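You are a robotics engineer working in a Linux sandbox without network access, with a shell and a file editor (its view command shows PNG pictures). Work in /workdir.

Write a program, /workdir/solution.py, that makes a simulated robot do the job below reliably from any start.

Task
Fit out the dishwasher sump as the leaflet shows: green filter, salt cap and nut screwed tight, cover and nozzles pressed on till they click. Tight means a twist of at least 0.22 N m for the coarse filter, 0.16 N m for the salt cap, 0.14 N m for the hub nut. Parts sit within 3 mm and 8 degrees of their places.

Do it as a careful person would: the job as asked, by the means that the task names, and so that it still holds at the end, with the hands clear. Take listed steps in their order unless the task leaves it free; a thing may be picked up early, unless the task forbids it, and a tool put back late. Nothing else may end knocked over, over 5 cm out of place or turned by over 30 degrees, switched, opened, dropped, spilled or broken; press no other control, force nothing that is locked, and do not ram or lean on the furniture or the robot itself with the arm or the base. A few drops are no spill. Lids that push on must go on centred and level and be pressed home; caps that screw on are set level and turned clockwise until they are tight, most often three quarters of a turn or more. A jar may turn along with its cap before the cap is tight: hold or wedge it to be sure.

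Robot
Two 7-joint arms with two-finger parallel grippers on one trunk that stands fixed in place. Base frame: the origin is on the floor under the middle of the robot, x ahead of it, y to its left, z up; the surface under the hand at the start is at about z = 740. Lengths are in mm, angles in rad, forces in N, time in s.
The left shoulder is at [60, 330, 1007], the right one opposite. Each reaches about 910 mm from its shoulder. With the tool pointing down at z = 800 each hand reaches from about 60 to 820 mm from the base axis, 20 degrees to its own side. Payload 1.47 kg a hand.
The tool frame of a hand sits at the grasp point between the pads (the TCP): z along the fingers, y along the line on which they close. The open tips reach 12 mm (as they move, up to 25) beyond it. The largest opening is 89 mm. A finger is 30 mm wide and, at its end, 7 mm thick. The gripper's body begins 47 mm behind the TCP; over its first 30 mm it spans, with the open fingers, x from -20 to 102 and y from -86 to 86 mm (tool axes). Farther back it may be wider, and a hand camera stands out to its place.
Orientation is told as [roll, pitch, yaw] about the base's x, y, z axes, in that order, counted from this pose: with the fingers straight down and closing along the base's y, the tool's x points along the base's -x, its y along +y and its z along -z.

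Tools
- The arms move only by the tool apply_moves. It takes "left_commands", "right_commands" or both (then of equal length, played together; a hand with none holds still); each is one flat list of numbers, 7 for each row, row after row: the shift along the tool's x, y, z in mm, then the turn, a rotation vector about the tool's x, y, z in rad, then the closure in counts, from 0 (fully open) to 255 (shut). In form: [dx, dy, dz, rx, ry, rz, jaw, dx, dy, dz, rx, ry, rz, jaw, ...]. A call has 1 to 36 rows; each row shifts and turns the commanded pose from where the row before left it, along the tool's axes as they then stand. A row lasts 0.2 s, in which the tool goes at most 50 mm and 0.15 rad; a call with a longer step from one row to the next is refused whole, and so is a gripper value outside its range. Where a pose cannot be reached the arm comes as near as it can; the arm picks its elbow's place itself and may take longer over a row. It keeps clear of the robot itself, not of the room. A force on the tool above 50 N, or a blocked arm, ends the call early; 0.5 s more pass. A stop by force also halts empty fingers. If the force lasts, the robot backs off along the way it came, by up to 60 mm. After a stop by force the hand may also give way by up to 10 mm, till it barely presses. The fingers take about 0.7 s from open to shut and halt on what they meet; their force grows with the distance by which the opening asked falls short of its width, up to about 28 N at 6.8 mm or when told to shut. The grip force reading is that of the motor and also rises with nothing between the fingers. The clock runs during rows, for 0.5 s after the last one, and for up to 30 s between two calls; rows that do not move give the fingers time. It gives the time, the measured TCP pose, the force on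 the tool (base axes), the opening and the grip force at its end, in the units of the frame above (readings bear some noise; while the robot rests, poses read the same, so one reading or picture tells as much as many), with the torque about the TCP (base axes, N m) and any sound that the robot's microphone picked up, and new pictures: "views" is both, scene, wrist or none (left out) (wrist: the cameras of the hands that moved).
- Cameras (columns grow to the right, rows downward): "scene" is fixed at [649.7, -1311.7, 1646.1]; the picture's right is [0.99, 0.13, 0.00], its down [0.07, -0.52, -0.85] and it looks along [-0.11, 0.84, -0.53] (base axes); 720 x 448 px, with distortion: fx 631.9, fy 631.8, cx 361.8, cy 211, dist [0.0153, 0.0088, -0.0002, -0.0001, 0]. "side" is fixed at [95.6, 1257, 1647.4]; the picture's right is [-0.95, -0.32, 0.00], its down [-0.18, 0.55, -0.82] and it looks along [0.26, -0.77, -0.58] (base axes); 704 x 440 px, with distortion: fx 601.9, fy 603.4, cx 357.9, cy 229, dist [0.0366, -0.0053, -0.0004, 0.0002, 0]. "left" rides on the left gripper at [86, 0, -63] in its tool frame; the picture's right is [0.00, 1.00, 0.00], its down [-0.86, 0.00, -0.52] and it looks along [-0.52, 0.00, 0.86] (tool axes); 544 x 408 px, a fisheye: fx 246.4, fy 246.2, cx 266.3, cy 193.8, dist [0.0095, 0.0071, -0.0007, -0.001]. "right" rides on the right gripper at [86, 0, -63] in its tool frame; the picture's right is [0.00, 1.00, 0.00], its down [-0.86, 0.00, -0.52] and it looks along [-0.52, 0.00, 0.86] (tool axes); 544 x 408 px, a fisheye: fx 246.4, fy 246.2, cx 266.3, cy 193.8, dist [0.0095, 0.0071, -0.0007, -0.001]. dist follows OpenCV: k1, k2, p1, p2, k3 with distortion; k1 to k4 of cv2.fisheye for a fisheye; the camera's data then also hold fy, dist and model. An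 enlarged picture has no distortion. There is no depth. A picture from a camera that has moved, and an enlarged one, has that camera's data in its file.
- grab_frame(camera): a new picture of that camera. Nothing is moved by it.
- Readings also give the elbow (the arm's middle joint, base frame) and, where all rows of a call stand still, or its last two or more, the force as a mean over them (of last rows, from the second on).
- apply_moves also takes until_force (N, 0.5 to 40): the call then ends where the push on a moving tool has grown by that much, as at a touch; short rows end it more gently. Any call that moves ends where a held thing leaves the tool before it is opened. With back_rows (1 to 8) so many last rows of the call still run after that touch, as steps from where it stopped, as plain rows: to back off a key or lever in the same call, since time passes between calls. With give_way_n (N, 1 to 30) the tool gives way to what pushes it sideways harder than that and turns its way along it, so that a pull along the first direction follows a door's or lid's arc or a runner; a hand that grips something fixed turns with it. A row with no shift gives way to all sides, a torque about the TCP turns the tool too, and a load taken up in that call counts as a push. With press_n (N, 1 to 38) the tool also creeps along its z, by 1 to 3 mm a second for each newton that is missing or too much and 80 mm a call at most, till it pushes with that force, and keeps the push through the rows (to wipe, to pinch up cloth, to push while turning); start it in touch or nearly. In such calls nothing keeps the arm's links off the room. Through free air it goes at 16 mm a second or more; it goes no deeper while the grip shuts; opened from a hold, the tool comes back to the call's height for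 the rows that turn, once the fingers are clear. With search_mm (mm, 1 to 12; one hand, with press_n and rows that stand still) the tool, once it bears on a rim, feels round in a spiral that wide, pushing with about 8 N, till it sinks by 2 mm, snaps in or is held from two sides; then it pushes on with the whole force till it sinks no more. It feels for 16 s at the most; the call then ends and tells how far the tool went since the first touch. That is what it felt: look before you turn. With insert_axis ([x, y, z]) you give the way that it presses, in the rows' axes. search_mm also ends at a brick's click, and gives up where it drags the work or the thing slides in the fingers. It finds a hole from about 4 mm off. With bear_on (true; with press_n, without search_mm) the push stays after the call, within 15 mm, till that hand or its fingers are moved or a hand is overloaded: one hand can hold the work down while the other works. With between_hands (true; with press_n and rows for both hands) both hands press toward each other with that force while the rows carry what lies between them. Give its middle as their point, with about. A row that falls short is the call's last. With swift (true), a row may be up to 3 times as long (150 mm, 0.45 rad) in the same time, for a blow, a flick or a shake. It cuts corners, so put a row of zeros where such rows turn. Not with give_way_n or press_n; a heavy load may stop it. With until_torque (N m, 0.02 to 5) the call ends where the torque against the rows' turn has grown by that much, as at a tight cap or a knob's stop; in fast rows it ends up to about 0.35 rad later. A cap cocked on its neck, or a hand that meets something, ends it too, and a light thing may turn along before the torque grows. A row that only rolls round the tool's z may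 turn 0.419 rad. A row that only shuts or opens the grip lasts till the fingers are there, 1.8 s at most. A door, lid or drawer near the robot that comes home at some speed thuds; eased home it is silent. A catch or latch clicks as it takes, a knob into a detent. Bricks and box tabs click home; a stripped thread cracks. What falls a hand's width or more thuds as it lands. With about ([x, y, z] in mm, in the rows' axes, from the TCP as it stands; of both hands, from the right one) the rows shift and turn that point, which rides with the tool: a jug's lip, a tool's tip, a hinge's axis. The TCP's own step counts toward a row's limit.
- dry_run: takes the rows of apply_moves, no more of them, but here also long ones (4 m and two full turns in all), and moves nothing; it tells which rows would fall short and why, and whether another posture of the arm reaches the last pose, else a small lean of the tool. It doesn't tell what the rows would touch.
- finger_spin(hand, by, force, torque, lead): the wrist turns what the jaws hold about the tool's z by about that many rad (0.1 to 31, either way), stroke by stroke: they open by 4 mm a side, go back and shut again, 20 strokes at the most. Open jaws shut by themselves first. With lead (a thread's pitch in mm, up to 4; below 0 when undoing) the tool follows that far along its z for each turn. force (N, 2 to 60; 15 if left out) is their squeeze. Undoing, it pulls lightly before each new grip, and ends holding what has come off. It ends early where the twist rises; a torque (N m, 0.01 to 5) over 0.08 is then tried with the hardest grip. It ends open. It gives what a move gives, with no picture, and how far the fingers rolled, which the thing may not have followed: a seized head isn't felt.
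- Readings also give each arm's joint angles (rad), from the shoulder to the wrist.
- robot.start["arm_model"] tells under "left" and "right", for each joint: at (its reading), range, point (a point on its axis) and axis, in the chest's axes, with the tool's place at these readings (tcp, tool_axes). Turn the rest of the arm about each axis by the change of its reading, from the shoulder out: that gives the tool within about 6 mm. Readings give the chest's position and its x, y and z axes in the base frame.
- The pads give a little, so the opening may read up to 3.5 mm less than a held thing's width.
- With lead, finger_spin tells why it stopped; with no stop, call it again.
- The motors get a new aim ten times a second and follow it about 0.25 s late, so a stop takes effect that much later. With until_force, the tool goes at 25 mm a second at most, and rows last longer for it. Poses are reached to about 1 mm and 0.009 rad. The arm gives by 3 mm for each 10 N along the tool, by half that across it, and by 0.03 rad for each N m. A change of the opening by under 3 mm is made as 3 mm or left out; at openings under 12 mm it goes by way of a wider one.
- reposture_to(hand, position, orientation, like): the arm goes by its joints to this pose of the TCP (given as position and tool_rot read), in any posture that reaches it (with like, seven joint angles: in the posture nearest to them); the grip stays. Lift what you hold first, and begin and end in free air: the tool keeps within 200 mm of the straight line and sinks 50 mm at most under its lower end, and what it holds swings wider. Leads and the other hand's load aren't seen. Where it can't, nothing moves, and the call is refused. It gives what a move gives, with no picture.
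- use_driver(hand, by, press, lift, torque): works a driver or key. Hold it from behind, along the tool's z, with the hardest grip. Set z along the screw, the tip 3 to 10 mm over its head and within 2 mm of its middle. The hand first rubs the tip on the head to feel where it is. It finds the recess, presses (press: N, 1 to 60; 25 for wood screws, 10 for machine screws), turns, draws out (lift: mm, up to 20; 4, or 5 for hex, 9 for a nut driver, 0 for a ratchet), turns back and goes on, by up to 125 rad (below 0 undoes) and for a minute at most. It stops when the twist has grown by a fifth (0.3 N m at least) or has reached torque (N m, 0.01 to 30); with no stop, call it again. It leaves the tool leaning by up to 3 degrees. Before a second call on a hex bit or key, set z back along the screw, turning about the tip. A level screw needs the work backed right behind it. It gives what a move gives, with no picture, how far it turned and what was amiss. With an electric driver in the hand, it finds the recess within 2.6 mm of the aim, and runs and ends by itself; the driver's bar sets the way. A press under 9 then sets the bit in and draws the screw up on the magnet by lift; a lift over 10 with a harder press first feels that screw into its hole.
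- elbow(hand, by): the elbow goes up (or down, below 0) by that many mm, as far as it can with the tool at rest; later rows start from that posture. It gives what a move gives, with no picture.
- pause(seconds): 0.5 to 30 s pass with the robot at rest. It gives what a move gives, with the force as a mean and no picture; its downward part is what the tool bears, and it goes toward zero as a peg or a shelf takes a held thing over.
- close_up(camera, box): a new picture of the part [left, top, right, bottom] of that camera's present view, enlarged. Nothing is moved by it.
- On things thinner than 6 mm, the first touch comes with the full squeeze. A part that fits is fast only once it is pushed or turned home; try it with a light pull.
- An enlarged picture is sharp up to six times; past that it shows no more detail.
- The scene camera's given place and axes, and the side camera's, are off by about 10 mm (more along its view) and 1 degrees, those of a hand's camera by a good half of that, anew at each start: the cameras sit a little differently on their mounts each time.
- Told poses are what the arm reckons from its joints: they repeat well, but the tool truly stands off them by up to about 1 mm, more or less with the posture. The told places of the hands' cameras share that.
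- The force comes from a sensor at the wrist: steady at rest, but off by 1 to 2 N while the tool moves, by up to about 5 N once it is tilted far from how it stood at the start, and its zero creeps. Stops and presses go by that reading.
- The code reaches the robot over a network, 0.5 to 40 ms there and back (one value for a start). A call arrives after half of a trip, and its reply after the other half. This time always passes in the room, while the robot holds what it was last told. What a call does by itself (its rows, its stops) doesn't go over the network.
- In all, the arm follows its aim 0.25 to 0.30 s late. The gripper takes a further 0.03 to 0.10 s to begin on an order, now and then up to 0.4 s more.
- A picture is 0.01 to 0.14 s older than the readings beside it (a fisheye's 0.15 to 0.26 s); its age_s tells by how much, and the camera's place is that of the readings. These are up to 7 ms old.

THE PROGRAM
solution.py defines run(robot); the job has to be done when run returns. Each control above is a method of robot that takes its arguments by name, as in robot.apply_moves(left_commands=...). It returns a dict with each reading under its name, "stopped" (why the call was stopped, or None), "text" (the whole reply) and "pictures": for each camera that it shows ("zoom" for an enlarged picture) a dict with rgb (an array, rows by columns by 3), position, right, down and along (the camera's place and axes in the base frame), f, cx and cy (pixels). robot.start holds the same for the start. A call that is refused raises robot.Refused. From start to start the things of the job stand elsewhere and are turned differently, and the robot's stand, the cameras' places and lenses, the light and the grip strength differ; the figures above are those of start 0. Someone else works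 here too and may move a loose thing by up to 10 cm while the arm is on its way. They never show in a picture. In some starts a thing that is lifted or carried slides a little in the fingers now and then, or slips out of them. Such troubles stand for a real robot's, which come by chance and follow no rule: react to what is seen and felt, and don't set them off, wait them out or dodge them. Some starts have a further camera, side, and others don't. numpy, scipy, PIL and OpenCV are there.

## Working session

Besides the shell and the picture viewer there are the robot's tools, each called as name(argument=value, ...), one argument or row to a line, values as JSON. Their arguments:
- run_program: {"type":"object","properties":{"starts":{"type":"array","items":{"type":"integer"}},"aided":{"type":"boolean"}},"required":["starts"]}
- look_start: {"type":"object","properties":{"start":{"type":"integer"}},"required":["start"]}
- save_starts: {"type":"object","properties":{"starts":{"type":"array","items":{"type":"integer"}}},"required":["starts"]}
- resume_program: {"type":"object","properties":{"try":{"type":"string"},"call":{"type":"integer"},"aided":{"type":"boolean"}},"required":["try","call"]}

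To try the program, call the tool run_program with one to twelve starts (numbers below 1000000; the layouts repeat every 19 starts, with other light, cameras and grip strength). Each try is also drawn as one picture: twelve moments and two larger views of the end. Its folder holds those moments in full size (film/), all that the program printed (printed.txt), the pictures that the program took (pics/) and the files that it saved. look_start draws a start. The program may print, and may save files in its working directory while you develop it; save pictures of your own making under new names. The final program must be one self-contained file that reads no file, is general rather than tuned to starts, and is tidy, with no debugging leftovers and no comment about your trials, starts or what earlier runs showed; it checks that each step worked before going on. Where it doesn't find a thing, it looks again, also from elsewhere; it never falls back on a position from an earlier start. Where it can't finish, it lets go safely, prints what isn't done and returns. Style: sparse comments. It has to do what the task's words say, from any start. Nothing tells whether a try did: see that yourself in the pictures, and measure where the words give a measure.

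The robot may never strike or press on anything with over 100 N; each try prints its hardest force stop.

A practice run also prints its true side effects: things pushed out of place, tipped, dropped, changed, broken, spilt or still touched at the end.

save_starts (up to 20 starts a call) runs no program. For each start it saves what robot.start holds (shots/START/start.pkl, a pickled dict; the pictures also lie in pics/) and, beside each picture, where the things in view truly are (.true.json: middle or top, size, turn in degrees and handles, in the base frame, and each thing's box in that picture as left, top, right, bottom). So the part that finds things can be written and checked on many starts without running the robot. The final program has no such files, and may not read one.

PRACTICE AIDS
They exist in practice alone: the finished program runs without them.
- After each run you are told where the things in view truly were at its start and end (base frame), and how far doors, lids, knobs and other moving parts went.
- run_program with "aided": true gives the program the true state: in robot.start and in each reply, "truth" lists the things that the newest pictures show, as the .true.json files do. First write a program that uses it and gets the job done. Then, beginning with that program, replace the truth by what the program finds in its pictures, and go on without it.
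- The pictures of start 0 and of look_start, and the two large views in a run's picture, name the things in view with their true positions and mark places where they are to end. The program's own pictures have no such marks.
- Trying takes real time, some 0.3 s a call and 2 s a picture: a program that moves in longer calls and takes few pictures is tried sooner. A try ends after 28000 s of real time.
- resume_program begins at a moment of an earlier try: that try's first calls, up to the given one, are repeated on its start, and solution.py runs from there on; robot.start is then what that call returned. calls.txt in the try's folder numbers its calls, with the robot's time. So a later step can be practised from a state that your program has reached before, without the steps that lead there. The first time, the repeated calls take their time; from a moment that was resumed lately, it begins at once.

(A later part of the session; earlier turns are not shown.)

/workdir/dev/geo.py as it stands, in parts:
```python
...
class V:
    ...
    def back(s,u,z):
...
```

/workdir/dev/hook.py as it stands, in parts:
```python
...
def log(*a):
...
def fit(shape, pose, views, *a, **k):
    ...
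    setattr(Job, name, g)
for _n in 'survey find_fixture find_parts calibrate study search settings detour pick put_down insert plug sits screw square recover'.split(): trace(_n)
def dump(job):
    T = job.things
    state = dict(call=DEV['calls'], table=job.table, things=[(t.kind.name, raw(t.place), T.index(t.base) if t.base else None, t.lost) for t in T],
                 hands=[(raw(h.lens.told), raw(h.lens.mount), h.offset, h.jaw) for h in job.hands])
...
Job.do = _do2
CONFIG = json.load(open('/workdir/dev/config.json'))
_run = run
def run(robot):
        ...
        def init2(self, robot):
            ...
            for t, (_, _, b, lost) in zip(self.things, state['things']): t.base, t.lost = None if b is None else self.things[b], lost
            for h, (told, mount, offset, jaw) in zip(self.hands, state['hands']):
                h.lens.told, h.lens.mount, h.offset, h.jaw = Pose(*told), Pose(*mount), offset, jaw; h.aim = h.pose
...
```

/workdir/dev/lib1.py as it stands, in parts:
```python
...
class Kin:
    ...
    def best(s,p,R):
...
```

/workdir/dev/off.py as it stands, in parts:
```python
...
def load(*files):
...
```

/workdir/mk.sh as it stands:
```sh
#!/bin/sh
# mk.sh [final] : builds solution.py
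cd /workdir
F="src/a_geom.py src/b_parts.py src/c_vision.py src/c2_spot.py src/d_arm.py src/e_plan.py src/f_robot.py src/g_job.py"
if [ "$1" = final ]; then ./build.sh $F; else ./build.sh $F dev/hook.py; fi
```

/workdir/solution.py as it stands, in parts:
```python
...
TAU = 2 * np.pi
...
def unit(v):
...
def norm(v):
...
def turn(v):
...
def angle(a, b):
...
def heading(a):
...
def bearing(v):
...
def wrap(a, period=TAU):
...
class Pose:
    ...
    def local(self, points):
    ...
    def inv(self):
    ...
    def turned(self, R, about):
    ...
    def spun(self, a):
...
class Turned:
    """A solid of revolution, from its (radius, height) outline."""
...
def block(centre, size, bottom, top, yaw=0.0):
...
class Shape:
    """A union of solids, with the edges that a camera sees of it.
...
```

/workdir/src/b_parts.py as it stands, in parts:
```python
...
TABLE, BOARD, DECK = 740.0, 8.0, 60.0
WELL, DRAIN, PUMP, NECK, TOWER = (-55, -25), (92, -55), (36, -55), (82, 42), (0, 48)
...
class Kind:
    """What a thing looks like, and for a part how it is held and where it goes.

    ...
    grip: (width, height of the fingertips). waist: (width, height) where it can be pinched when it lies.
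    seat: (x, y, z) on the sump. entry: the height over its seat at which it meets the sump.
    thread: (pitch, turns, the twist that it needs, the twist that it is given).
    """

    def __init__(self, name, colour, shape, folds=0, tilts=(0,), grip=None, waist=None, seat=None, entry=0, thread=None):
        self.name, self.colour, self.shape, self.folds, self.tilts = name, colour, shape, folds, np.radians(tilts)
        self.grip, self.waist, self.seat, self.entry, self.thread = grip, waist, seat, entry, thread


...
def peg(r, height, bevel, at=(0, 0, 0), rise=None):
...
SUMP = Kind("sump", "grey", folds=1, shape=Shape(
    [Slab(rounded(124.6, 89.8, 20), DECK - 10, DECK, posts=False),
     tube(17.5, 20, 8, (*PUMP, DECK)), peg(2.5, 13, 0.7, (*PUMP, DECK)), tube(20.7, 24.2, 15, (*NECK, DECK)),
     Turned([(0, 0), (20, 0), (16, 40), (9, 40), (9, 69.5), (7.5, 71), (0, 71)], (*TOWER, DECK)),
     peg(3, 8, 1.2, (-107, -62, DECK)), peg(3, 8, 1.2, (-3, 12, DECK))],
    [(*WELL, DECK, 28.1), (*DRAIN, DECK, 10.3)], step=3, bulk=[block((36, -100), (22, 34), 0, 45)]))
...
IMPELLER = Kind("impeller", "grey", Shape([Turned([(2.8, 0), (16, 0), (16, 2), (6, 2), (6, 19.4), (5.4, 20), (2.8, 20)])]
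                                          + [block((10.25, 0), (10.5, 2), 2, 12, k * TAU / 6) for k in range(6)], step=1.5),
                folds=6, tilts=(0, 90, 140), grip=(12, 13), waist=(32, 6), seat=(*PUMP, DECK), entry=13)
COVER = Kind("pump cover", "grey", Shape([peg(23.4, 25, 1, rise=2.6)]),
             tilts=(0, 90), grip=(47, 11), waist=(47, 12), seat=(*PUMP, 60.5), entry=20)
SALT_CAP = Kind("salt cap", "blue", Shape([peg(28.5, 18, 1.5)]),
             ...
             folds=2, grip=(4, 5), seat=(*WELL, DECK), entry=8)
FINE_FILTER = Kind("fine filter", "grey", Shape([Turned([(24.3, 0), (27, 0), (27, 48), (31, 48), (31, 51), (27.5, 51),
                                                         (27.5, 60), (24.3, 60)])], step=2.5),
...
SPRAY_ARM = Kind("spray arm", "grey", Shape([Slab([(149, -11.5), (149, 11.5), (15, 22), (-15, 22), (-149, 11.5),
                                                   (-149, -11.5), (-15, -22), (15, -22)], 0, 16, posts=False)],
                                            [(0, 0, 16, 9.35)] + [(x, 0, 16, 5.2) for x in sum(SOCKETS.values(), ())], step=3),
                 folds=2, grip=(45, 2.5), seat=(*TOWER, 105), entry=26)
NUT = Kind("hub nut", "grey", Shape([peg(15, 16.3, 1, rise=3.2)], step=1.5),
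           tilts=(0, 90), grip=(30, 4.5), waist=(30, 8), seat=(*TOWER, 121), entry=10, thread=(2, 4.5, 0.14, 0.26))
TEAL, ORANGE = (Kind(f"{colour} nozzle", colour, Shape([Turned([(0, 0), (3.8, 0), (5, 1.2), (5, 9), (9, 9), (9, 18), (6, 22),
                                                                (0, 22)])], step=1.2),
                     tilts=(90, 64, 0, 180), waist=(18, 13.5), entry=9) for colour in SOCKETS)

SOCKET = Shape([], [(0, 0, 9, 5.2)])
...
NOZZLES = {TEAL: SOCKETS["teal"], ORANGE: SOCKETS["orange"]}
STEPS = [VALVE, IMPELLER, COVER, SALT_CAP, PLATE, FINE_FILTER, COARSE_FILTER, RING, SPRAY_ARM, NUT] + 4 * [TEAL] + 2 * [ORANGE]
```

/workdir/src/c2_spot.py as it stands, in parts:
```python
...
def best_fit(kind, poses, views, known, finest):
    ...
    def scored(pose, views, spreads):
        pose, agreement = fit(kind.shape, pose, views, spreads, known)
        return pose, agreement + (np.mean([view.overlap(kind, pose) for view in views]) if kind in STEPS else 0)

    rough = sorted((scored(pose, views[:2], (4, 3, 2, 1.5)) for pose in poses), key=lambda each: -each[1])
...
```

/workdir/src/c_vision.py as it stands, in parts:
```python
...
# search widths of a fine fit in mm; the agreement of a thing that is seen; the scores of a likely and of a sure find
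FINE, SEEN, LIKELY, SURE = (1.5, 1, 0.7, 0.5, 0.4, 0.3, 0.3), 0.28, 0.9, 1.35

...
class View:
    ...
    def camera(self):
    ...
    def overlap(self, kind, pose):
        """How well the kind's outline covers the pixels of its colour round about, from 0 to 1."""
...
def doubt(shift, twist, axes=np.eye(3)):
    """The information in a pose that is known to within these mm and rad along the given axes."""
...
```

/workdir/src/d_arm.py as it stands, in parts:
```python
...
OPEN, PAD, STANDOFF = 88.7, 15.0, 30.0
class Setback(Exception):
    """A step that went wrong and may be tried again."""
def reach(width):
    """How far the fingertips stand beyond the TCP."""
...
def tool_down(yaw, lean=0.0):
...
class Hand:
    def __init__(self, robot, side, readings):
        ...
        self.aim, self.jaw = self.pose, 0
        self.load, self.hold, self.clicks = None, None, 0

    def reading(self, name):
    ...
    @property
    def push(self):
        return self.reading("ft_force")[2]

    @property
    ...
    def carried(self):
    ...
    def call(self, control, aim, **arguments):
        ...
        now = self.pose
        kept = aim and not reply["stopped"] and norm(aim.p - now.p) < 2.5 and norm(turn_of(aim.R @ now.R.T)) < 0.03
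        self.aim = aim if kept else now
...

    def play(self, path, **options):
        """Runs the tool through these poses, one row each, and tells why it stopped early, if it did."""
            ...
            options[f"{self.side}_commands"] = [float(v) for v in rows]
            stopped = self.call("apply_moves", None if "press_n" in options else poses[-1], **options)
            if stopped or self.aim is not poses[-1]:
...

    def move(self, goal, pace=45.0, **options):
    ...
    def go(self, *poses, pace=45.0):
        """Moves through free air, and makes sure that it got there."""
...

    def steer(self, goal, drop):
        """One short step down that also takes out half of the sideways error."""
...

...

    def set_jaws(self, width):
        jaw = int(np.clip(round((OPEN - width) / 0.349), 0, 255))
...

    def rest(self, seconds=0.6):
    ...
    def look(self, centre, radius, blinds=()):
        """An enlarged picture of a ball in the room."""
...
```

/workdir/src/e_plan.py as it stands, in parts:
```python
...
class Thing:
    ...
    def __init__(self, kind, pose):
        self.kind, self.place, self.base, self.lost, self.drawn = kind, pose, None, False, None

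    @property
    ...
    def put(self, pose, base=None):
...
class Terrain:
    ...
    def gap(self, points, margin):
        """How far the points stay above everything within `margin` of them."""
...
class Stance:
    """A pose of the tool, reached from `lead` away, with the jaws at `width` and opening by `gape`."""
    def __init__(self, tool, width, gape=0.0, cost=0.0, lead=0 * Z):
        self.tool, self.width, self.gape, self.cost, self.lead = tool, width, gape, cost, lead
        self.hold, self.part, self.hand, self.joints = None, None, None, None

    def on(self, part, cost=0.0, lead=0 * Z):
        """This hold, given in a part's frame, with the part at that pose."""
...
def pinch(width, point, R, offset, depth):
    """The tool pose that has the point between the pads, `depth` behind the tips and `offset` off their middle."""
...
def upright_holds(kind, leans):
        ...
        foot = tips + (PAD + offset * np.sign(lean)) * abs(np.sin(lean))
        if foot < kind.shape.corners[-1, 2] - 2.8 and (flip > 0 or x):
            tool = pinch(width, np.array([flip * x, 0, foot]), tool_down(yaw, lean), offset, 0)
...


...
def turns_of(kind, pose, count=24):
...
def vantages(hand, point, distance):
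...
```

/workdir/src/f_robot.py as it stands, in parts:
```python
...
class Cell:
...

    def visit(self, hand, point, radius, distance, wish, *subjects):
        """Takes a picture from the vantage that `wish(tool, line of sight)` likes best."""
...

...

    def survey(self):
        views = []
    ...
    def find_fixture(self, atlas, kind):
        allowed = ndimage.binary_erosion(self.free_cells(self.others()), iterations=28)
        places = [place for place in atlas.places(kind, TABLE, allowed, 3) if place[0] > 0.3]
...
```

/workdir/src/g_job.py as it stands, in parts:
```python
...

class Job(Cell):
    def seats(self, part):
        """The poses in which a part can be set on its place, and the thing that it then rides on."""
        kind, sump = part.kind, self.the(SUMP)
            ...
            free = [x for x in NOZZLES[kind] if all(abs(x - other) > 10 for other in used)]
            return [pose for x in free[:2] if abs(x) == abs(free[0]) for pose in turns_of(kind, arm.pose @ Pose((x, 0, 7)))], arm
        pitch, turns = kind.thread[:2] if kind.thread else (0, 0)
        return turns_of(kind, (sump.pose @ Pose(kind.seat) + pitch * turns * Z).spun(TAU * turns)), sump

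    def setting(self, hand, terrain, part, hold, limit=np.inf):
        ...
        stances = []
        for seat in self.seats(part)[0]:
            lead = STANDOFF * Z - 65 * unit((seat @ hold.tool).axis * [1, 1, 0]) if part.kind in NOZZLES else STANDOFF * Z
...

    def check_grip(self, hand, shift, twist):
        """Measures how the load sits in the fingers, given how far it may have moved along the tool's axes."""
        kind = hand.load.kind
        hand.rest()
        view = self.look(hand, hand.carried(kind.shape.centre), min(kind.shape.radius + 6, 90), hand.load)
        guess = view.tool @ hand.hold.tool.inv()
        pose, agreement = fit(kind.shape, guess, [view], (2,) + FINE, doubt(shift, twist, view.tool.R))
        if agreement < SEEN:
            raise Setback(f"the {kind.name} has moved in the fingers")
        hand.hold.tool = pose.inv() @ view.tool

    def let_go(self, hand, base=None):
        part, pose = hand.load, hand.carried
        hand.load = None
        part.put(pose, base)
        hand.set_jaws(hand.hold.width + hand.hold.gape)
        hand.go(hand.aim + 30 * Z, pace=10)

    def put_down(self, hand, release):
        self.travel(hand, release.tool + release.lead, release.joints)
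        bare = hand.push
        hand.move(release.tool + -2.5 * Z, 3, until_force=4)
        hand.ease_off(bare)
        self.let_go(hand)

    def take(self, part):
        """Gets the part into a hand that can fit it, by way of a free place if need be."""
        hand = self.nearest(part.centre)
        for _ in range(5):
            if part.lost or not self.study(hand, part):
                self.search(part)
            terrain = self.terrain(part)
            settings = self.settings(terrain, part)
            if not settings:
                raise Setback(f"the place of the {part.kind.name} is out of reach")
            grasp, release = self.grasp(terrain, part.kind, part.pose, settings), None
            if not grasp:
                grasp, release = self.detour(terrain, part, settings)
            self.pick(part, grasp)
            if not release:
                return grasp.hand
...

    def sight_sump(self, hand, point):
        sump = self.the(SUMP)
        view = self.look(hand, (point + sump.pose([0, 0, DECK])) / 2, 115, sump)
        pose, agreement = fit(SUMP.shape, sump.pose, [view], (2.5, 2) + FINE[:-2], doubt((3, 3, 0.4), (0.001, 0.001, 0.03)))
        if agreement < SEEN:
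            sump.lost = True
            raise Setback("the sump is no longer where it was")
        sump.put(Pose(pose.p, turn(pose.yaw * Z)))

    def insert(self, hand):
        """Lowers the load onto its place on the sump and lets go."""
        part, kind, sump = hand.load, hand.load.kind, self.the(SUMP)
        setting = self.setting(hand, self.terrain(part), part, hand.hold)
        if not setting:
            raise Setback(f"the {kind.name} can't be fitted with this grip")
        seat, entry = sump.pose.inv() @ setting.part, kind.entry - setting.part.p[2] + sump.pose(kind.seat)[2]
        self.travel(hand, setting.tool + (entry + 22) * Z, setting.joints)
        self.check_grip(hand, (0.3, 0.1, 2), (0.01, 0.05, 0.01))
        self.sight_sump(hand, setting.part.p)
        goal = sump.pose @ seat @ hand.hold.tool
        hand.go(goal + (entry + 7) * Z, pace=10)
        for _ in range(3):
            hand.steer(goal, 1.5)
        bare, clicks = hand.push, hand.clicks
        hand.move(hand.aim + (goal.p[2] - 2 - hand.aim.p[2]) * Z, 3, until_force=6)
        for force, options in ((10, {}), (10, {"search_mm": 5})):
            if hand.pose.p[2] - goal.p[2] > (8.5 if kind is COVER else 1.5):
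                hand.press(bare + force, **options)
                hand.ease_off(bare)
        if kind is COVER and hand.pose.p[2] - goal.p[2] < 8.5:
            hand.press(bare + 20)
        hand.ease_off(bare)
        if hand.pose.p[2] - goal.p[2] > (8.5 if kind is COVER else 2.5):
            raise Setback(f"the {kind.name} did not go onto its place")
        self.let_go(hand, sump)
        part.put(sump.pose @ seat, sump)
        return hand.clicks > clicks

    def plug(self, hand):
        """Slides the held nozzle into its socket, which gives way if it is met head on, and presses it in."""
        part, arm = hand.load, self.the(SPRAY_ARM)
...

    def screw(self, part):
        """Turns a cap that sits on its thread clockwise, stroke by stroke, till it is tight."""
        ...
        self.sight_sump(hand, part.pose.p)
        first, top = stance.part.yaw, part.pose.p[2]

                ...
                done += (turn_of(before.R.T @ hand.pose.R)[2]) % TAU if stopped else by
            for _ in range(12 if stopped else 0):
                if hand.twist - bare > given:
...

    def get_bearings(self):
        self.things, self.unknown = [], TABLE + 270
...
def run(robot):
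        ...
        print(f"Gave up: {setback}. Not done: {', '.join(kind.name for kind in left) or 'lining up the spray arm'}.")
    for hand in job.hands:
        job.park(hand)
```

```bash
cd /workdir; python3 - <<'EOF'
import re
def sub(path, old, new):
    s = open(path).read()
    assert s.count(old) == 1, (path, s.count(old), old[:60])
    open(path, 'w').write(s.replace(old, new))
def between(path, a, b, new):
    s = open(path).read()
    i = s.index(a); j = s.index(b, i) if b else len(s)
    open(path, 'w').write(s[:i] + new + s[j:])

P = 'src/b_parts.py'
sub(P, '''    seat: (x, y, z) on the sump. entry: the height over its seat at which it meets the sump.
    thread: (pitch, turns, the twist that it needs, the twist that it is given).
    """

    def __init__(self, name, colour, shape, folds=0, tilts=(0,), grip=None, waist=None, seat=None, entry=0, thread=None):
        self.name, self.colour, self.shape, self.folds, self.tilts = name, colour, shape, folds, np.radians(tilts)
        self.grip, self.waist, self.seat, self.entry, self.thread = grip, waist, seat, entry, thread
''', '''    seat: (x, y, z) on what bears it. entry: the height over its seat at which the two meet.
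    thread: (pitch, turns, the twist that it needs, the twist that it is given).
    """

    def __init__(self, name, colour, shape, folds=0, tilts=(0,), grip=None, waist=None, seat=None, entry=0,
                 thread=None, clicks=False):
        self.name, self.colour, self.shape, self.folds, self.tilts = name, colour, shape, folds, np.radians(tilts)
        self.grip, self.waist, self.seat, self.entry, self.thread, self.clicks = grip, waist, seat, entry, thread, clicks
        self.height = shape.corners[-1, 2]
''')
sub(P, "seat=(*PUMP, 60.5), entry=20)", "seat=(*PUMP, 60.5), entry=20, clicks=True)")
between(P, 'FINE_FILTER = ', 'RING = ', '''FINE_FILTER = Kind("fine filter", "grey", Shape([Turned([(24.4, 0), (25.8, 0), (27, 1.5), (27, 49.2), (31, 49.2), (31, 51.3),
                                                         (27.5, 51.3), (27.5, 60), (24.4, 60)])], step=2.5),
                   tilts=(0, 85), grip=(55, 52), waist=(54, 29), seat=(*WELL, 13), entry=49)
COARSE_FILTER = Kind("coarse filter", "green", Shape([Turned([(0, 0), (21.6, 0), (23.6, 3.8), (23.6, 40.4), (27.5, 40.4),
                                                              (27.5, 43.7), (20, 43.7), (20, 3), (0, 3)]),
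                                                      block((0, 0), (48.4, 8), 43.7, 60)], step=2.5),
                     folds=2, tilts=(0, 85), grip=(8, 46), waist=(47, 22), seat=(*WELL, 33), entry=40,
                     thread=(4, 0.77, 0.22, 0.42))
''')
sub(P, 'Shape([peg(15, 16.3, 1, rise=3.2)], step=1.5)', 'Shape([Turned([(0, 0), (13.4, 0), (15, 1.6), (15, 13), (13.9, 16), (0, 16)])], step=1.5)')
sub(P, "waist=(18, 13.5), entry=9) for", "waist=(18, 13.5), seat=(0, 0, 7), entry=9, clicks=True) for")
sub(P, "thread=(2, 4.5, 0.14, 0.26)", "thread=(2, 4.5, 0.14, 0.24)")

P = 'src/c_vision.py'
sub(P, "0.28, 0.9, 1.35", "0.28, 0.56, 0.9")
P = 'src/c2_spot.py'
sub(P, '''        return pose, agreement + (np.mean([view.overlap(kind, pose) for view in views]) if kind in STEPS else 0)
''', '''        overlap = np.mean([view.overlap(kind, pose) for view in views]) if kind in STEPS else 1
        return pose, agreement * min(1, overlap / 0.22) + 0.5 * overlap
''')
P = 'src/e_plan.py'
sub(P, '''        self.kind, self.place, self.base, self.lost, self.drawn = kind, pose, None, False, None
''', '''        self.kind, self.place, self.base, self.drawn = kind, pose, None, None
        self.lost = self.fast = False
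''')
sub(P, "kind.shape.corners[-1, 2] - 2.8", "kind.height - 2.8")

P = 'src/d_arm.py'
sub(P, '''        self.load, self.hold, self.clicks = None, None, 0
''', '''        self.load, self.hold, self.clicks, self.bare = None, None, 0, np.zeros(3)
''')
sub(P, '''    def push(self):
        return self.reading("ft_force")[2]
''', '''    def felt(self):
        return self.reading("ft_force") - self.bare
''')
sub(P, "kept = aim and not", "kept = not")
sub(P, '''None if "press_n" in options else poses[-1], **options)''', '''poses[-1], **options)''')
between(P, '    def steer(', '    def set_jaws(', '''    def tare(self):
        self.bare = self.reading("ft_force")

    def bear(self, force, shift=0 * Z, give=0.12):
        """One short step toward pushing straight down with this force, giving way sideways by `give` mm for each N."""
        side = self.felt * [1, 1, 0]
        aim = self.aim + (shift + give * side * (norm(side) > 1) - np.clip(0.35 * (force - self.felt[2]), -6, 2.5) * Z)
        if not self.play([aim]):
            self.aim = aim

    def sink(self, seat, force, beyond=3.0):
        """Goes down toward the height `seat` till something clicks, or till this force takes it no further."""
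        clicks, stalls = self.clicks, 0
        for _ in range(70):
            before = self.pose.p[2]
            if self.clicks > clicks or before < seat - beyond or stalls >= (1 if before < seat + 1.5 and force < 10 else 4):
                break
            self.bear(force + 2)
            stalls = stalls + 1 if self.felt[2] > force and before - self.pose.p[2] < 0.4 else 0

    def ease_off(self):
        for _ in range(8):
            if self.felt[2] > 1.5 or norm(self.felt[:2]) > 2.5:
                self.bear(-1)

''')

P = 'src/g_job.py'
sub(P, "arm.pose @ Pose((x, 0, 7))", "arm.pose @ Pose(x * X + kind.seat)")
between(P, '    def check_grip(', '    def take(', '''    def check_grip(self, hand, shift, twist):
        """Measures how the load sits in the fingers, given how far it may have moved along the tool's axes.

        True if it has slid much further than that.
        """
        kind, hold = hand.load.kind, hand.hold
        hand.rest()
        view = self.look(hand, hand.carried(kind.shape.centre), min(kind.shape.radius + 8, 90), hand.load)
        guess = view.tool @ hold.tool.inv()
        pose, agreement = fit(kind.shape, guess, [view], (2,) + FINE, doubt(shift, twist, view.tool.R))
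        if agreement < max(SEEN, 0.8 * hold.agreement):
            pads = view.tool([0, 0, reach(hand.width) - 6])
            guesses = [guess.turned(turn(a * view.tool.R[:, 1]), pads) + -drop * Z for a in (0, -0.2, 0.2) for drop in (0, 3, 6, 10)]
            pose, agreement = max([(pose, agreement + 0.05)] + [
                fit(kind.shape, each, [view], (3, 2) + FINE, doubt((3, 0.3, 3), (0.02, 0.2, 0.02), view.tool.R)) for each in guesses],
                key=lambda each: each[1])
        if agreement < SEEN + 0.05:
            raise Setback(f"the {kind.name} has moved in the fingers")
        hold.tool, hold.agreement = pose.inv() @ view.tool, agreement
        return norm(pose.p - guess.p) > 3 or angle(pose.axis, guess.axis) > 0.07

    def let_go(self, hand, base=None):
        part, pose = hand.load, hand.carried
        hand.load = None
        part.put(pose, base)
        hand.set_jaws(hand.hold.width + hand.hold.gape)
        hand.go(hand.aim + 30 * Z, pace=10)

    def put_down(self, hand, release):
        self.travel(hand, release.tool + release.lead, release.joints)
        hand.tare()
        hand.move(release.tool + -2.5 * Z, 3, until_force=4)
        hand.ease_off()
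        self.let_go(hand)

    def unload(self, hand):
        part, terrain = hand.load, self.terrain(hand.load)
        points = self.clearings(terrain, part.kind, [hand.shoulder], hand.aim.p)
        releases = self.releases(hand, terrain, part.kind, hand.hold, points)
        if not releases:
            raise Setback(f"no place was found to put the {part.kind.name} down")
        self.put_down(hand, releases[0])

''')
between(P, '    def sight_sump(', '    def screw(', '''    def sight_sump(self, hand, point):
        sump = self.the(SUMP)
        view = self.look(hand, (point + sump.pose([0, 0, DECK])) / 2, 115, sump)
        pose, agreement = fit(SUMP.shape, sump.pose, [view], (2.5, 2) + FINE[:-2], doubt((3, 3, 0.4), (0.001, 0.001, 0.03)))
        if agreement < SEEN:
            raise Setback("the sump is no longer where it was")
        sump.put(Pose(pose.p, turn(pose.yaw * Z)))

    def sight_arm(self, views, span):
        """Finds how the spray arm has turned, within `span`, and tipped on its hub."""
        arm, sump = self.the(SPRAY_ARM), self.the(SUMP)
        level = Pose(sump.pose(SPRAY_ARM.seat), turn(arm.pose.yaw * Z))
        fits = [fit(SPRAY_ARM.shape, level.spun(a), views, (3, 2) + FINE[:-2], doubt(0.5, (0.01, 0.01, 0.1)))
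                for a in np.linspace(-span, span, 2 * int(span / 0.06) + 1)]
        pose, agreement = max(fits, key=lambda each: each[1])
        if agreement < SEEN:
            raise Setback("the spray arm was not seen")
        arm.put(pose, sump)

    def bring(self, hand, over):
        """Carries the load to this height over its place and measures the grip there. Gives its seat."""
        part = hand.load
        for _ in range(3):
            setting = self.setting(hand, self.terrain(part), part, hand.hold)
            if not setting:
                break
            self.travel(hand, setting.tool + setting.lead + over * Z, setting.joints)
            if not self.check_grip(hand, *HELD[part.kind in NOZZLES]):
                return setting.part
        raise Setback(f"the {part.kind.name} can't be fitted with this grip")

    def insert(self, hand):
        """Lowers the load onto its place on the sump, feeling round it if need be, and lets go."""
        part, kind, sump = hand.load, hand.load.kind, self.the(SUMP)
        entry = kind.entry - (kind.thread[0] * kind.thread[1] if kind.thread else 0)
        seat = sump.pose.inv() @ self.bring(hand, entry - 8)
        self.sight_sump(hand, sump.pose(seat.p))
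        goal, clicks = sump.pose @ seat @ hand.hold.tool, hand.clicks
        hand.go(goal + (entry + 8) * Z, pace=10)
        hand.tare()
        for nudge in NUDGES[:1 if kind.clicks else None]:
            hand.move(goal + (nudge + (entry + 4) * Z), 10)
            hand.sink(goal.p[2], 21 if kind.clicks else 5)
            hand.ease_off()
            if hand.pose.p[2] - goal.p[2] < (8.5 if kind.clicks else 3.5):
                break
        else:
            raise Setback(f"the {kind.name} did not go onto its place")
        part.fast = kind.clicks and hand.clicks > clicks
        self.let_go(hand, sump)
        part.put(sump.pose @ seat, sump)

    def plug(self, hand):
        """Slides the held nozzle into its socket, which gives way if it is met head on, and presses it in."""
        part, arm = hand.load, self.the(SPRAY_ARM)
        seat = Pose(arm.pose.p, turn(arm.pose.yaw * Z)).inv() @ self.bring(hand, 0)
        views = [self.look(hand, arm.pose(seat([0, 0, 9])), 50, arm)]
        self.sight_arm(views, 0.2)
        upright = turn(arm.pose.yaw * Z) @ seat.R
        hand.go(Pose(arm.pose(seat.p), upright) @ hand.hold.tool + STANDOFF * Z, pace=20)
        hand.rest()
        views.append(self.look(hand, arm.pose(seat([0, 0, 9])), 28, arm))
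        socket, agreement = fit(SOCKET, arm.pose @ seat, views, (2,) + FINE, doubt((3, 3, 0.7), 0.001))
        if agreement < SEEN:
            raise Setback("the socket was not seen")
        goal, outward = Pose(socket.p, upright) @ hand.hold.tool, unit((socket.p - arm.pose.p) * [1, 1, 0])
        hand.go(goal + (18 * Z - 4 * outward), pace=10)
        hand.tare()
        hand.sink(goal.p[2] + 9, 2.5, 12)
        touch, clicks = hand.pose.p[2], hand.clicks
        for _ in range(5):
            if -hand.felt @ outward < 3 or touch - hand.pose.p[2] < 1:
                hand.bear(4.5, 1.4 * outward, 0)
        hand.sink(touch - 9, 8)
        if touch - hand.pose.p[2] < 2.5:
            raise Setback(f"the {part.kind.name} did not find its socket")
        if hand.clicks == clicks:
            hand.sink(touch - 9, 18, 7)
        hand.ease_off()
        part.fast = hand.clicks > clicks
        arm.put(arm.pose.spun(wrap(bearing(hand.carried.p - arm.pose.p) - bearing(outward))), arm.base)
        self.let_go(hand, arm)
        part.put(arm.pose @ seat, arm)

    def inspect(self, part, play):
        """Makes sure that a part sits level on its place, at most `play` above it. If not, it counts as loose again."""
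        kind, base, radius, views = part.kind, part.base, part.kind.shape.radius, []
        hand = min(self.hands, key=lambda hand: norm(hand.aim.p - part.centre))
        for _ in range(2):
            seen = [unit(part.centre - view.camera.p) for view in views]
            self.go_see(hand, part.centre, 145 + 1.1 * radius, lambda tool, ray: sum(unlike(ray, other) for other in seen), part)
            if kind in NOZZLES:
                self.sight_arm([self.look(hand, part.centre, 60, base, part)], 0.3)
            else:
                self.sight_sump(hand, part.centre)
            if part.fast and kind.clicks:
                return
            views.append(self.look(hand, part.centre, radius + 20, part))
            seat = base.pose @ Pose([*part.place.p[:2], kind.seat[2]], part.place.R)
            spins = np.arange(0, TAU / kind.folds, 0.3) if kind is IMPELLER else [0]
            pose, agreement = max((fit(kind.shape, seat.spun(a) + rise * Z, views, (2,) + FINE, doubt((0.6, 0.6, 3), (0.05, 0.05, 0.2)))
                                   for a in spins for rise in np.arange(0, play, 3)), key=lambda each: each[1])
            off = seat.local(pose.p)
            if agreement > SEEN and norm(off[:2]) < 2.2 and -3 < off[2] < play and angle(pose.axis, seat.axis) < 0.08:
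                part.put(seat.spun(pose.yaw - seat.yaw) + max(off[2], 0) * Z, base)
                return
        part.put(part.pose, base if part.fast else None)
        raise Setback(f"the {kind.name} does not sit on its place")

    def either(self, terrain, holds, pose):
        """The best stance of either hand with one of these holds on a thing at this pose."""
        options = [self.choose(hand, terrain, [hold.on(pose, lead=STANDOFF * Z) for hold in holds]) for hand in self.hands]
        if not any(options):
            raise Setback("neither hand reaches the work")
        return min(filter(None, options), key=lambda stance: stance.cost)

    def press_home(self, part):
        """Pushes a part that sits on its place down with the shut fingers till it clicks."""
        holds = [Stance(pinch(0, part.kind.height * Z, tool_down(yaw), 0, 0), 0) for yaw in np.arange(12) * TAU / 12]
        stance = self.either(self.terrain(part), holds, Pose(part.pose.p))
        hand = stance.hand
        hand.set_jaws(0)
        self.travel(hand, stance.tool + stance.lead, stance.joints)
        hand.go(stance.tool + 8 * Z, pace=10)
        hand.tare()
        clicks = hand.clicks
        hand.sink(stance.tool.p[2], 33, 24)
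        hand.ease_off()
        part.fast = hand.clicks > clicks
        hand.go(stance.tool + stance.lead, pace=10)

''')
between(P, '            for _ in range(12 if stopped else 0):', '    def get_bearings(', '''            for _ in range(18 if stopped else 0):
                if hand.twist - bare > given:
                    break
                hand.play([hand.aim.spun(a) for a in np.array([1, 2, 3]) * (0.008 if kind.folds else 0.011)])
            strain = hand.twist
            hand.set_jaws(hold.width + hold.gape)
            turned += done
            drop = min(pitch * done / TAU, max(0, part.place.p[2] - kind.seat[2]))
            part.put(part.pose.spun(-done) + -drop * Z, sump)
            if stopped and strain - hand.twist > 1.25 * needed:
                part.fast = True
                hand.go(hand.aim + 30 * Z, pace=10)
                return
        raise Setback(f"the {kind.name} did not get tight")

    def regain(self):
        """Finds the sump anew, and the spray arm on it."""
        sump, arm = self.the(SUMP), self.the(SPRAY_ARM)
        views = self.circle(self.nearest(sump.centre), sump.centre, 190, 320, sump, arm)
        pose, agreement = fit(SUMP.shape, sump.pose, views, (6, 4, 3, 2) + FINE[:-2], doubt((10, 10, 0.4), (0.001, 0.001, 0.1)))
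        if agreement < SEEN:
            pose = self.find_fixture(self.survey(), SUMP)
        sump.put(Pose(pose.p, turn(pose.yaw * Z)))
        if arm.base:
            self.sight_arm(views, np.pi / 2)

    def square(self, limit):
        """Turns the spray arm on its hub till it lies along the sump."""
        arm, sump = self.the(SPRAY_ARM), self.the(SUMP)
        holds = [Stance(pinch(width, np.array([x, 0, 4]), tool_down(yaw), 0, 0), width, 14, (115 - abs(x)) / 40)
                 for x, width in ((115, 30.7), (-115, 30.7), (75, 36.7), (-75, 36.7)) for yaw in (0, np.pi)]
        for _ in range(5):
            self.regain()
            error = wrap(sump.pose.yaw - arm.pose.yaw, np.pi)
            if abs(error) < limit:
                return
            terrain = self.terrain(arm, *(thing for thing in self.things if thing.base is arm))
            grasp = self.either(terrain, holds, Pose(arm.pose.p, turn(arm.pose.yaw * Z)))
            hand = grasp.hand
            hand.set_jaws(grasp.width + grasp.gape)
            self.travel(hand, grasp.tool + grasp.lead, grasp.joints)
            if hand.move(grasp.tool, 4, until_force=5):
                raise Setback("the fingers met the spray arm")
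            hand.set_jaws(0)
            hand.play([grasp.tool.turned(turn(a * Z), arm.pose.p) for a in np.linspace(0, error, int(abs(error) / 0.03) + 2)[1:]])
            hand.set_jaws(grasp.width + grasp.gape)
            hand.go(hand.aim + STANDOFF * Z, pace=10)
            arm.put(arm.pose.spun(error), sump)
        raise Setback("the spray arm would not stay along the sump")

    def fit_part(self, part):
        kind = part.kind
        if not part.base:
            if kind in NOZZLES and abs(wrap(self.the(SUMP).pose.yaw - self.the(SPRAY_ARM).pose.yaw, np.pi)) > 0.2:
                self.square(0.1)
            (self.plug if kind in NOZZLES else self.insert)(self.take(part))
        if (kind.thread or kind.clicks) and not part.fast:
            self.inspect(part, 12 if kind.thread else 9)
            (self.screw if kind.thread else self.press_home)(part)
        self.inspect(part, 2.7)

    def withdraw(self):
        """Gets the hands off the work and empty."""
        for hand in self.hands:
            if hand.load and hand.load.lost:
                hand.load.place, hand.load = Pose([*hand.carried.p[:2], TABLE]), None
            if hand.aim.p[2] < TABLE + 200:
                if not hand.load and hand.jaw == 255 and hand.width > 1:
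                    hand.set_jaws(hand.width + 10)
                hand.move(hand.aim + 40 * Z, 10)
            if hand.load:
                self.unload(hand)

    def persist(self, step, *arguments, attempts=6):
        for attempt in range(attempts):
            try:
                self.daring = 0.7 * attempt
                if attempt:
                    self.withdraw()
                if attempt and self.unknown == TABLE:
                    self.regain()
                return step(*arguments)
            except Setback as setback:
                trouble = setback
                print(f"Setback: {setback}.")
        raise trouble

    def retire(self):
        self.withdraw()
        for hand in self.hands:
            self.park(hand)

''')
sub(P, "first, top = stance.part.yaw, part.pose.p[2]", "first = stance.part.yaw")
sub(P, '''    for hand in job.hands:
        job.park(hand)
''', '''    try:
        job.persist(job.retire, attempts=3)
    except Setback:
        print("The hands could not be drawn back.")
''')
sub(P, '''class Job(Cell):
''', '''# where round its place a part is tried, in turn
NUDGES = [0 * Z] + [r * heading(k * TAU / 6 + r) for r in (1.2, 2.4) for k in range(6)]

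# how far a carried part, or a nozzle, is likely to have moved along and about the tool's axes
HELD = {False: ((0.3, 0.1, 2), (0.01, 0.05, 0.01)), True: ((1, 0.1, 0.3), (0.01, 0.03, 0.01))}


class Job(Cell):
''')
sub('src/e_plan.py', "self.hold, self.part, self.hand, self.joints = None, None, None, None", "self.hold, self.part, self.hand, self.joints, self.agreement = None, None, None, None, 0.0")

P = 'src/f_robot.py'
between(P, '    def visit(', '    def survey(', '''    def go_see(self, hand, point, distance, wish, *subjects):
        """Goes to the vantage that `wish(tool, line of sight)` likes best."""
        hand.set_jaws(OPEN)
        around, stances = self.terrain(*subjects), []
        for tool, ray, lean, farther in vantages(hand, point, distance):
            hidden = around.gap(point - np.outer(np.arange(12, distance, 6), ray), 5) < 0
            stances.append(Stance(tool, OPEN, cost=wish(tool, ray) + lean + farther / 50 + 3 * hidden, lead=-12 * Z))
        stance = self.choose(hand, self.terrain(), stances)
        if not stance:
            raise Setback(f"the {hand.side} hand found no place to look from")
        self.travel(hand, stance.tool, stance.joints)
        hand.rest()

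    def visit(self, hand, point, radius, distance, wish, *subjects):
        self.go_see(hand, point, distance, wish, *subjects)
        return self.look(hand, point, radius, *subjects)

    def circle(self, hand, point, radius, distance, *subjects):
        """Two pictures from different sides."""
        first = self.visit(hand, point, radius, distance, lambda tool, ray: 0, *subjects)
        return [first, self.visit(hand, point, radius, distance, lambda tool, ray: unlike(ray, point - first.camera.p), *subjects)]

''')
sub(P, "ndimage.binary_erosion(self.free_cells(self.others()), iterations=28)", "ndimage.binary_erosion(self.free_cells([] if kind is SUMP else self.others()), iterations=28)")
open('src/e_plan.py', 'a').write('''

def unlike(ray, other):
    """The cost of a line of sight that is too near another one."""
    return 12 * max(0, 0.7 - angle(ray, other))
''')
P = 'dev/hook.py'
sub(P, "insert plug sits screw square recover", "insert plug inspect screw square withdraw regain press_home unload")
sub(P, "t.lost) for t in T],", "t.lost) for t in T], fast=[t.fast for t in T],")
sub(P, "            for h, (told", "            for t, f in zip(self.things, state['fast']): t.fast = f\n            for h, (told")
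sub(P, "def dump(job):", '''_sink = Hand.sink
def _sink2(self, seat, force, *a):
    c = self.clicks; _sink(self, seat, force, *a); log('    sink', force, 'N: at %+.1f' % (self.pose.p[2] - seat), 'felt', self.felt, 'CLICK' * (self.clicks > c))
Hand.sink = _sink2
def dump(job):''')
EOF
./mk.sh; cat dev/config.json; python3 -m pyflakes solution.py 2>/dev/null | head
```

```text
1901 solution.py
{}
```

```bash
cd /workdir; cat > dev/ed.py <<'EOF'
def sub(path, old, new):
    path = '/workdir/' + path; s = open(path).read()
    assert s.count(old) == 1, (path, s.count(old), old[:60])
    open(path, 'w').write(s.replace(old, new))
def between(path, a, b, new):
    path = '/workdir/' + path; s = open(path).read()
    assert s.count(a) == 1, (path, s.count(a), a)
    i = s.index(a); j = s.index(b, i) if b else len(s)
    open(path, 'w').write(s[:i] + new + s[j:])
A, B, C, C2, D, E, F, G, H = 'src/a_geom.py src/b_parts.py src/c_vision.py src/c2_spot.py src/d_arm.py src/e_plan.py src/f_robot.py src/g_job.py dev/hook.py'.split()
EOF
./py - <<'EOF'
from ed import *
sub(G, '''            return [pose for x in free[:2] if abs(x) == abs(free[0]) for pose in turns_of(kind, arm.pose @ Pose(x * X + kind.seat))], arm
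''', '''            return [pose for x in free[:2] if abs(x) == abs(free[0]) for pose in turns_of(kind, Pose(arm.pose(x * X + kind.seat)))]
''')
sub(G, ".spun(TAU * turns)), sump", ".spun(TAU * turns))")
sub(G, "self.seats(part)[0]", "self.seats(part)")
sub(G, '"""The poses in which a part can be set on its place, and the thing that it then rides on."""', '"""The poses in which a part can be set on its place."""')
sub(G, '''        seat = Pose(arm.pose.p, turn(arm.pose.yaw * Z)).inv() @ self.bring(hand, 0)
''', '''        planned = self.bring(hand, 0)
        seat = Pose(arm.pose.local(planned.p), turn((planned.yaw - arm.pose.yaw) * Z))
''')
sub(G, "upright = turn(arm.pose.yaw * Z) @ seat.R", "upright = turn((arm.pose @ seat).yaw * Z)")
EOF
./mk.sh; cat > dev/sum.sh <<'EOF'
#!/bin/bash
# sum.sh RUNNO : short account of each try of a run
for d in /workdir/runs/$1_*; do echo "== $d: $(grep -c ===== $d/log.txt) steps, $(tail -1 $d/log.txt)"; grep -E "SETBACK|REFUSED|Traceback|Error|> search|> press_home|> unload|> square|heard: [^s]" $d/log.txt | cut -c1-170 | awk '{k=$0; sub(/^ *[0-9]+ +[0-9.]+/,"",k); if (c[k]++<2) print}' | head -${2:-14}; done
EOF
chmod +x dev/sum.sh
```

```text
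1902 solution.py
```

run_program(
  starts=[39,40,41,42],
)

```text
start 39: the program ran to its end; ended at 1561 s after 1268 calls; force stops 0; side effects: none; picture: runs/043_start39/film.png
truly, at the start (base frame, mm): dishwasher sump middle [488.0, 20.0, 805.0], turned -91.0 degrees; pump impeller middle [498.0, 473.0, 750.0], turned 22.0 degrees; check valve middle [316.0, 219.0, 754.0], turned -4.0 degrees; sieve plate middle [716.0, 309.0, 754.0], turned 23.0 degrees; fine filter middle [394.0, 247.0, 778.0], turned 5.0 degrees; bearing ring middle [510.0, -305.0, 757.0], turned -90.0 degrees; spare spray arm middle [529.0, -436.0, 756.0], turned 169.0 degrees; pump cover middle [589.0, 206.0, 760.0], turned 10.0 degrees; coarse filter middle [494.0, 294.0, 778.0], turned -87.0 degrees; salt cap middle [388.0, 395.0, 757.0], turned 161.0 degrees; hub nut middle [312.0, -202.0, 748.0], turned -100.0 degrees; orange nozzle middle [312.0, -133.0, 749.0], turned -83.0 degrees; teal nozzle middle [433.0, -150.0, 749.0], turned 131.0 degrees; teal nozzle middle [650.0, -90.0, 749.0], turned -58.0 degrees; teal nozzle middle [596.0, -200.0, 757.0], turned -145.0 degrees; teal nozzle middle [453.0, -190.0, 757.0], turned -99.0 degrees
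truly, at the end (base frame, mm): dishwasher sump middle [489.0, 21.0, 805.0], turned -91.0 degrees; pump impeller middle [444.0, -14.0, 810.0], turned -174.0 degrees; check valve middle [443.0, -70.0, 804.0], turned -47.0 degrees; sieve plate middle [477.0, 76.0, 809.0], turned -91.0 degrees; fine filter middle [477.0, 76.0, 784.0], turned 0.0 degrees; bearing ring middle [549.0, 20.0, 842.0], turned -57.0 degrees; spare spray arm middle [548.0, 20.0, 853.0], turned -91.0 degrees; pump cover middle [445.0, -14.0, 813.0], turned -16.0 degrees; coarse filter middle [477.0, 76.0, 804.0], turned -92.0 degrees; salt cap middle [540.0, -63.0, 809.0], turned -110.0 degrees; hub nut middle [548.0, 19.0, 870.0], turned 105.0 degrees; orange nozzle middle [550.0, 154.0, 864.0], turned 78.0 degrees; teal nozzle middle [549.0, 74.0, 863.0], turned 164.0 degrees; teal nozzle middle [547.0, -35.0, 863.0], turned 179.0 degrees; teal nozzle middle [547.0, -75.0, 863.0], turned -105.0 degrees; teal nozzle middle [550.0, 114.0, 863.0], turned 175.0 degrees
Setback: the impeller slipped from the fingers.

start 40: the program ran to its end; ended at 437 s after 324 calls; force stops 0; side effects: none; picture: runs/043_start40/film.png
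truly, at the start (base frame, mm): dishwasher sump middle [502.0, 75.0, 805.0], turned -95.0 degrees; pump impeller middle [325.0, 299.0, 754.0], turned 98.0 degrees; check valve middle [519.0, 244.0, 751.0], turned -120.0 degrees; sieve plate middle [656.0, 440.0, 761.0], turned -40.0 degrees; fine filter middle [437.0, 527.0, 778.0], turned 109.0 degrees; bearing ring middle [527.0, -281.0, 757.0], turned -92.0 degrees; spare spray arm middle [585.0, -438.0, 753.0], turned 169.0 degrees; pump cover middle [655.0, 287.0, 760.0], turned -167.0 degrees; coarse filter middle [483.0, 396.0, 778.0], turned -93.0 degrees; salt cap middle [357.0, 437.0, 757.0], turned -37.0 degrees; hub nut middle [346.0, 25.0, 748.0], turned 36.0 degrees; orange nozzle middle [577.0, -104.0, 749.0], turned -76.0 degrees; teal nozzle middle [319.0, -375.0, 749.0], turned 102.0 degrees; teal nozzle middle [505.0, -209.0, 757.0], turned -102.0 degrees; teal nozzle middle [595.0, -304.0, 757.0], turned -7.0 degrees; teal nozzle middle [585.0, -221.0, 757.0], turned -125.0 degrees
truly, at the end (base frame, mm): dishwasher sump middle [502.0, 75.0, 805.0], turned -95.0 degrees; pump impeller middle [325.0, 299.0, 754.0], turned 98.0 degrees; check valve middle [519.0, 244.0, 751.0], turned -120.0 degrees; sieve plate middle [656.0, 440.0, 761.0], turned -40.0 degrees; fine filter middle [437.0, 527.0, 778.0], turned 109.0 degrees; bearing ring middle [527.0, -281.0, 757.0], turned -92.0 degrees; spare spray arm middle [585.0, -438.0, 753.0], turned 169.0 degrees; pump cover middle [655.0, 287.0, 760.0], turned -167.0 degrees; coarse filter middle [483.0, 396.0, 778.0], turned -93.0 degrees; salt cap middle [357.0, 437.0, 757.0], turned -37.0 degrees; hub nut middle [346.0, 25.0, 748.0], turned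 36.0 degrees; orange nozzle middle [577.0, -104.0, 749.0], turned -76.0 degrees; teal nozzle middle [319.0, -375.0, 749.0], turned 102.0 degrees; teal nozzle middle [505.0, -209.0, 757.0], turned -102.0 degrees; teal nozzle middle [595.0, -304.0, 757.0], turned -7.0 degrees; teal nozzle middle [585.0, -221.0, 757.0], turned -125.0 degrees
Setback: the left camera did not make out the sump.
Setback: the left camera did not make out the sump.
Setback: the left camera did not make out the sump.
Gave up: the left camera did not make out the sump. Not done: check valve, impeller, pump cover, salt cap, sieve plate, fine filter, coarse filter, bearing ring, spray arm, hub nut, teal nozzle, teal nozzle, teal nozzle, teal nozzle, orange nozzle, orange nozzle.

start 41: the program ran to its end; ended at 1294 s after 922 calls; force stops 0; side effects: none; picture: runs/043_start41/film.png
truly, at the start (base frame, mm): dishwasher sump middle [480.0, 80.0, 805.0], turned -89.0 degrees; pump impeller middle [312.0, 81.0, 750.0], turned 27.0 degrees; check valve middle [264.0, 424.0, 751.0], turned 103.0 degrees; sieve plate middle [555.0, 519.0, 757.0], turned 163.0 degrees; fine filter middle [423.0, 530.0, 774.0], turned 32.0 degrees; bearing ring middle [460.0, -255.0, 757.0], turned -90.0 degrees; spare spray arm middle [455.0, -412.0, 755.0], turned -42.0 degrees; pump cover middle [312.0, 294.0, 760.0], turned 70.0 degrees; coarse filter middle [481.0, 332.0, 778.0], turned -167.0 degrees; salt cap middle [308.0, 182.0, 749.0], turned -163.0 degrees; hub nut middle [466.0, -95.0, 748.0], turned -76.0 degrees; orange nozzle middle [315.0, -136.0, 757.0], turned -107.0 degrees; teal nozzle middle [282.0, -33.0, 749.0], turned 29.0 degrees; teal nozzle middle [592.0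, -49.0, 749.0], turned 86.0 degrees; teal nozzle middle [315.0, 18.0, 749.0], turned -29.0 degrees; teal nozzle middle [509.0, -224.0, 757.0], turned -168.0 degrees
truly, at the end (base frame, mm): dishwasher sump middle [480.0, 80.0, 805.0], turned -89.0 degrees; pump impeller middle [438.0, 43.0, 810.0], turned 33.0 degrees; check valve middle [439.0, -13.0, 804.0], turned 167.0 degrees; sieve plate middle [467.0, 134.0, 809.0], turned -90.0 degrees; fine filter middle [466.0, 134.0, 784.0], turned -40.0 degrees; bearing ring middle [540.0, 80.0, 842.0], turned -60.0 degrees; spare spray arm middle [540.0, 81.0, 853.0], turned 91.0 degrees; pump cover middle [438.0, 43.0, 813.0], turned 40.0 degrees; coarse filter middle [466.0, 134.0, 804.0], turned -91.0 degrees; salt cap middle [536.0, -2.0, 809.0], turned -58.0 degrees; hub nut middle [540.0, 81.0, 870.0], turned 121.0 degrees; orange nozzle middle [315.0, -136.0, 757.0], turned -107.0 degrees; teal nozzle middle [282.0, -33.0, 749.0], turned 29.0 degrees; teal nozzle middle [592.0, -49.0, 749.0], turned 86.0 degrees; teal nozzle middle [315.0, 18.0, 749.0], turned -29.0 degrees; teal nozzle middle [509.0, -224.0, 757.0], turned -168.0 degrees
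Setback: no way was found to take the teal nozzle.
Setback: no way was found to take the teal nozzle.
Setback: no way was found to take the teal nozzle.
Setback: no way was found to take the teal nozzle.
Setback: no way was found to take the teal nozzle.
Setback: no way was found to take the teal nozzle.
Gave up: no way was found to take the teal nozzle. Not done: teal nozzle, teal nozzle, teal nozzle, teal nozzle, orange nozzle, orange nozzle.

start 42: the program ran to its end; ended at 1302 s after 900 calls; force stops 0; side effects: none; picture: runs/043_start42/film.png
truly, at the start (base frame, mm): dishwasher sump middle [648.0, -88.0, 805.0], turned 177.0 degrees; pump impeller middle [439.0, 283.0, 755.0], turned -3.0 degrees; check valve middle [468.0, -29.0, 754.0], turned -166.0 degrees; sieve plate middle [713.0, 145.0, 761.0], turned -13.0 degrees; fine filter middle [573.0, 345.0, 778.0], turned 39.0 degrees; bearing ring middle [630.0, -396.0, 757.0], turned -90.0 degrees; spare spray arm middle [619.0, -486.0, 756.0], turned 0.0 degrees; pump cover middle [440.0, 63.0, 752.0], turned -15.0 degrees; coarse filter middle [598.0, 220.0, 778.0], turned 69.0 degrees; salt cap middle [695.0, 351.0, 754.0], turned 46.0 degrees; hub nut middle [475.0, -576.0, 748.0], turned 154.0 degrees; orange nozzle middle [444.0, -238.0, 749.0], turned 27.0 degrees; teal nozzle middle [441.0, -100.0, 749.0], turned 92.0 degrees; teal nozzle middle [654.0, -279.0, 757.0], turned -154.0 degrees; teal nozzle middle [483.0, -75.0, 749.0], turned -167.0 degrees; teal nozzle middle [413.0, -145.0, 749.0], turned -10.0 degrees
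truly, at the end (base frame, mm): dishwasher sump middle [648.0, -88.0, 805.0], turned 177.0 degrees; pump impeller middle [614.0, -44.0, 810.0], turned -48.0 degrees; check valve middle [558.0, -41.0, 804.0], turned -170.0 degrees; sieve plate middle [704.0, -78.0, 809.0], turned -3.0 degrees; fine filter middle [601.0, 438.0, 770.0], turned 32.0 degrees; bearing ring middle [630.0, -396.0, 757.0], turned -90.0 degrees; spare spray arm middle [619.0, -486.0, 756.0], turned 0.0 degrees; pump cover middle [615.0, -44.0, 813.0], turned -21.0 degrees; coarse filter middle [598.0, 220.0, 778.0], turned 69.0 degrees; salt cap middle [564.0, -138.0, 809.0], turned 56.0 degrees; hub nut middle [475.0, -576.0, 748.0], turned 154.0 degrees; orange nozzle middle [444.0, -238.0, 749.0], turned 27.0 degrees; teal nozzle middle [441.0, -100.0, 749.0], turned 92.0 degrees; teal nozzle middle [654.0, -279.0, 757.0], turned -154.0 degrees; teal nozzle middle [483.0, -75.0, 749.0], turned -167.0 degrees; teal nozzle middle [413.0, -145.0, 749.0], turned -10.0 degrees
Setback: the fine filter is no longer where it was.
Setback: the fine filter was not found.
Setback: the fine filter was not found.
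Setback: the fine filter was not found.
Setback: the fine filter can't be fitted with this grip.
Setback: the fine filter has moved in the fingers.
Gave up: the fine filter has moved in the fingers. Not done: fine filter, coarse filter, bearing ring, spray arm, hub nut, teal nozzle, teal nozzle, teal nozzle, teal nozzle, orange nozzle, orange nozzle.
```

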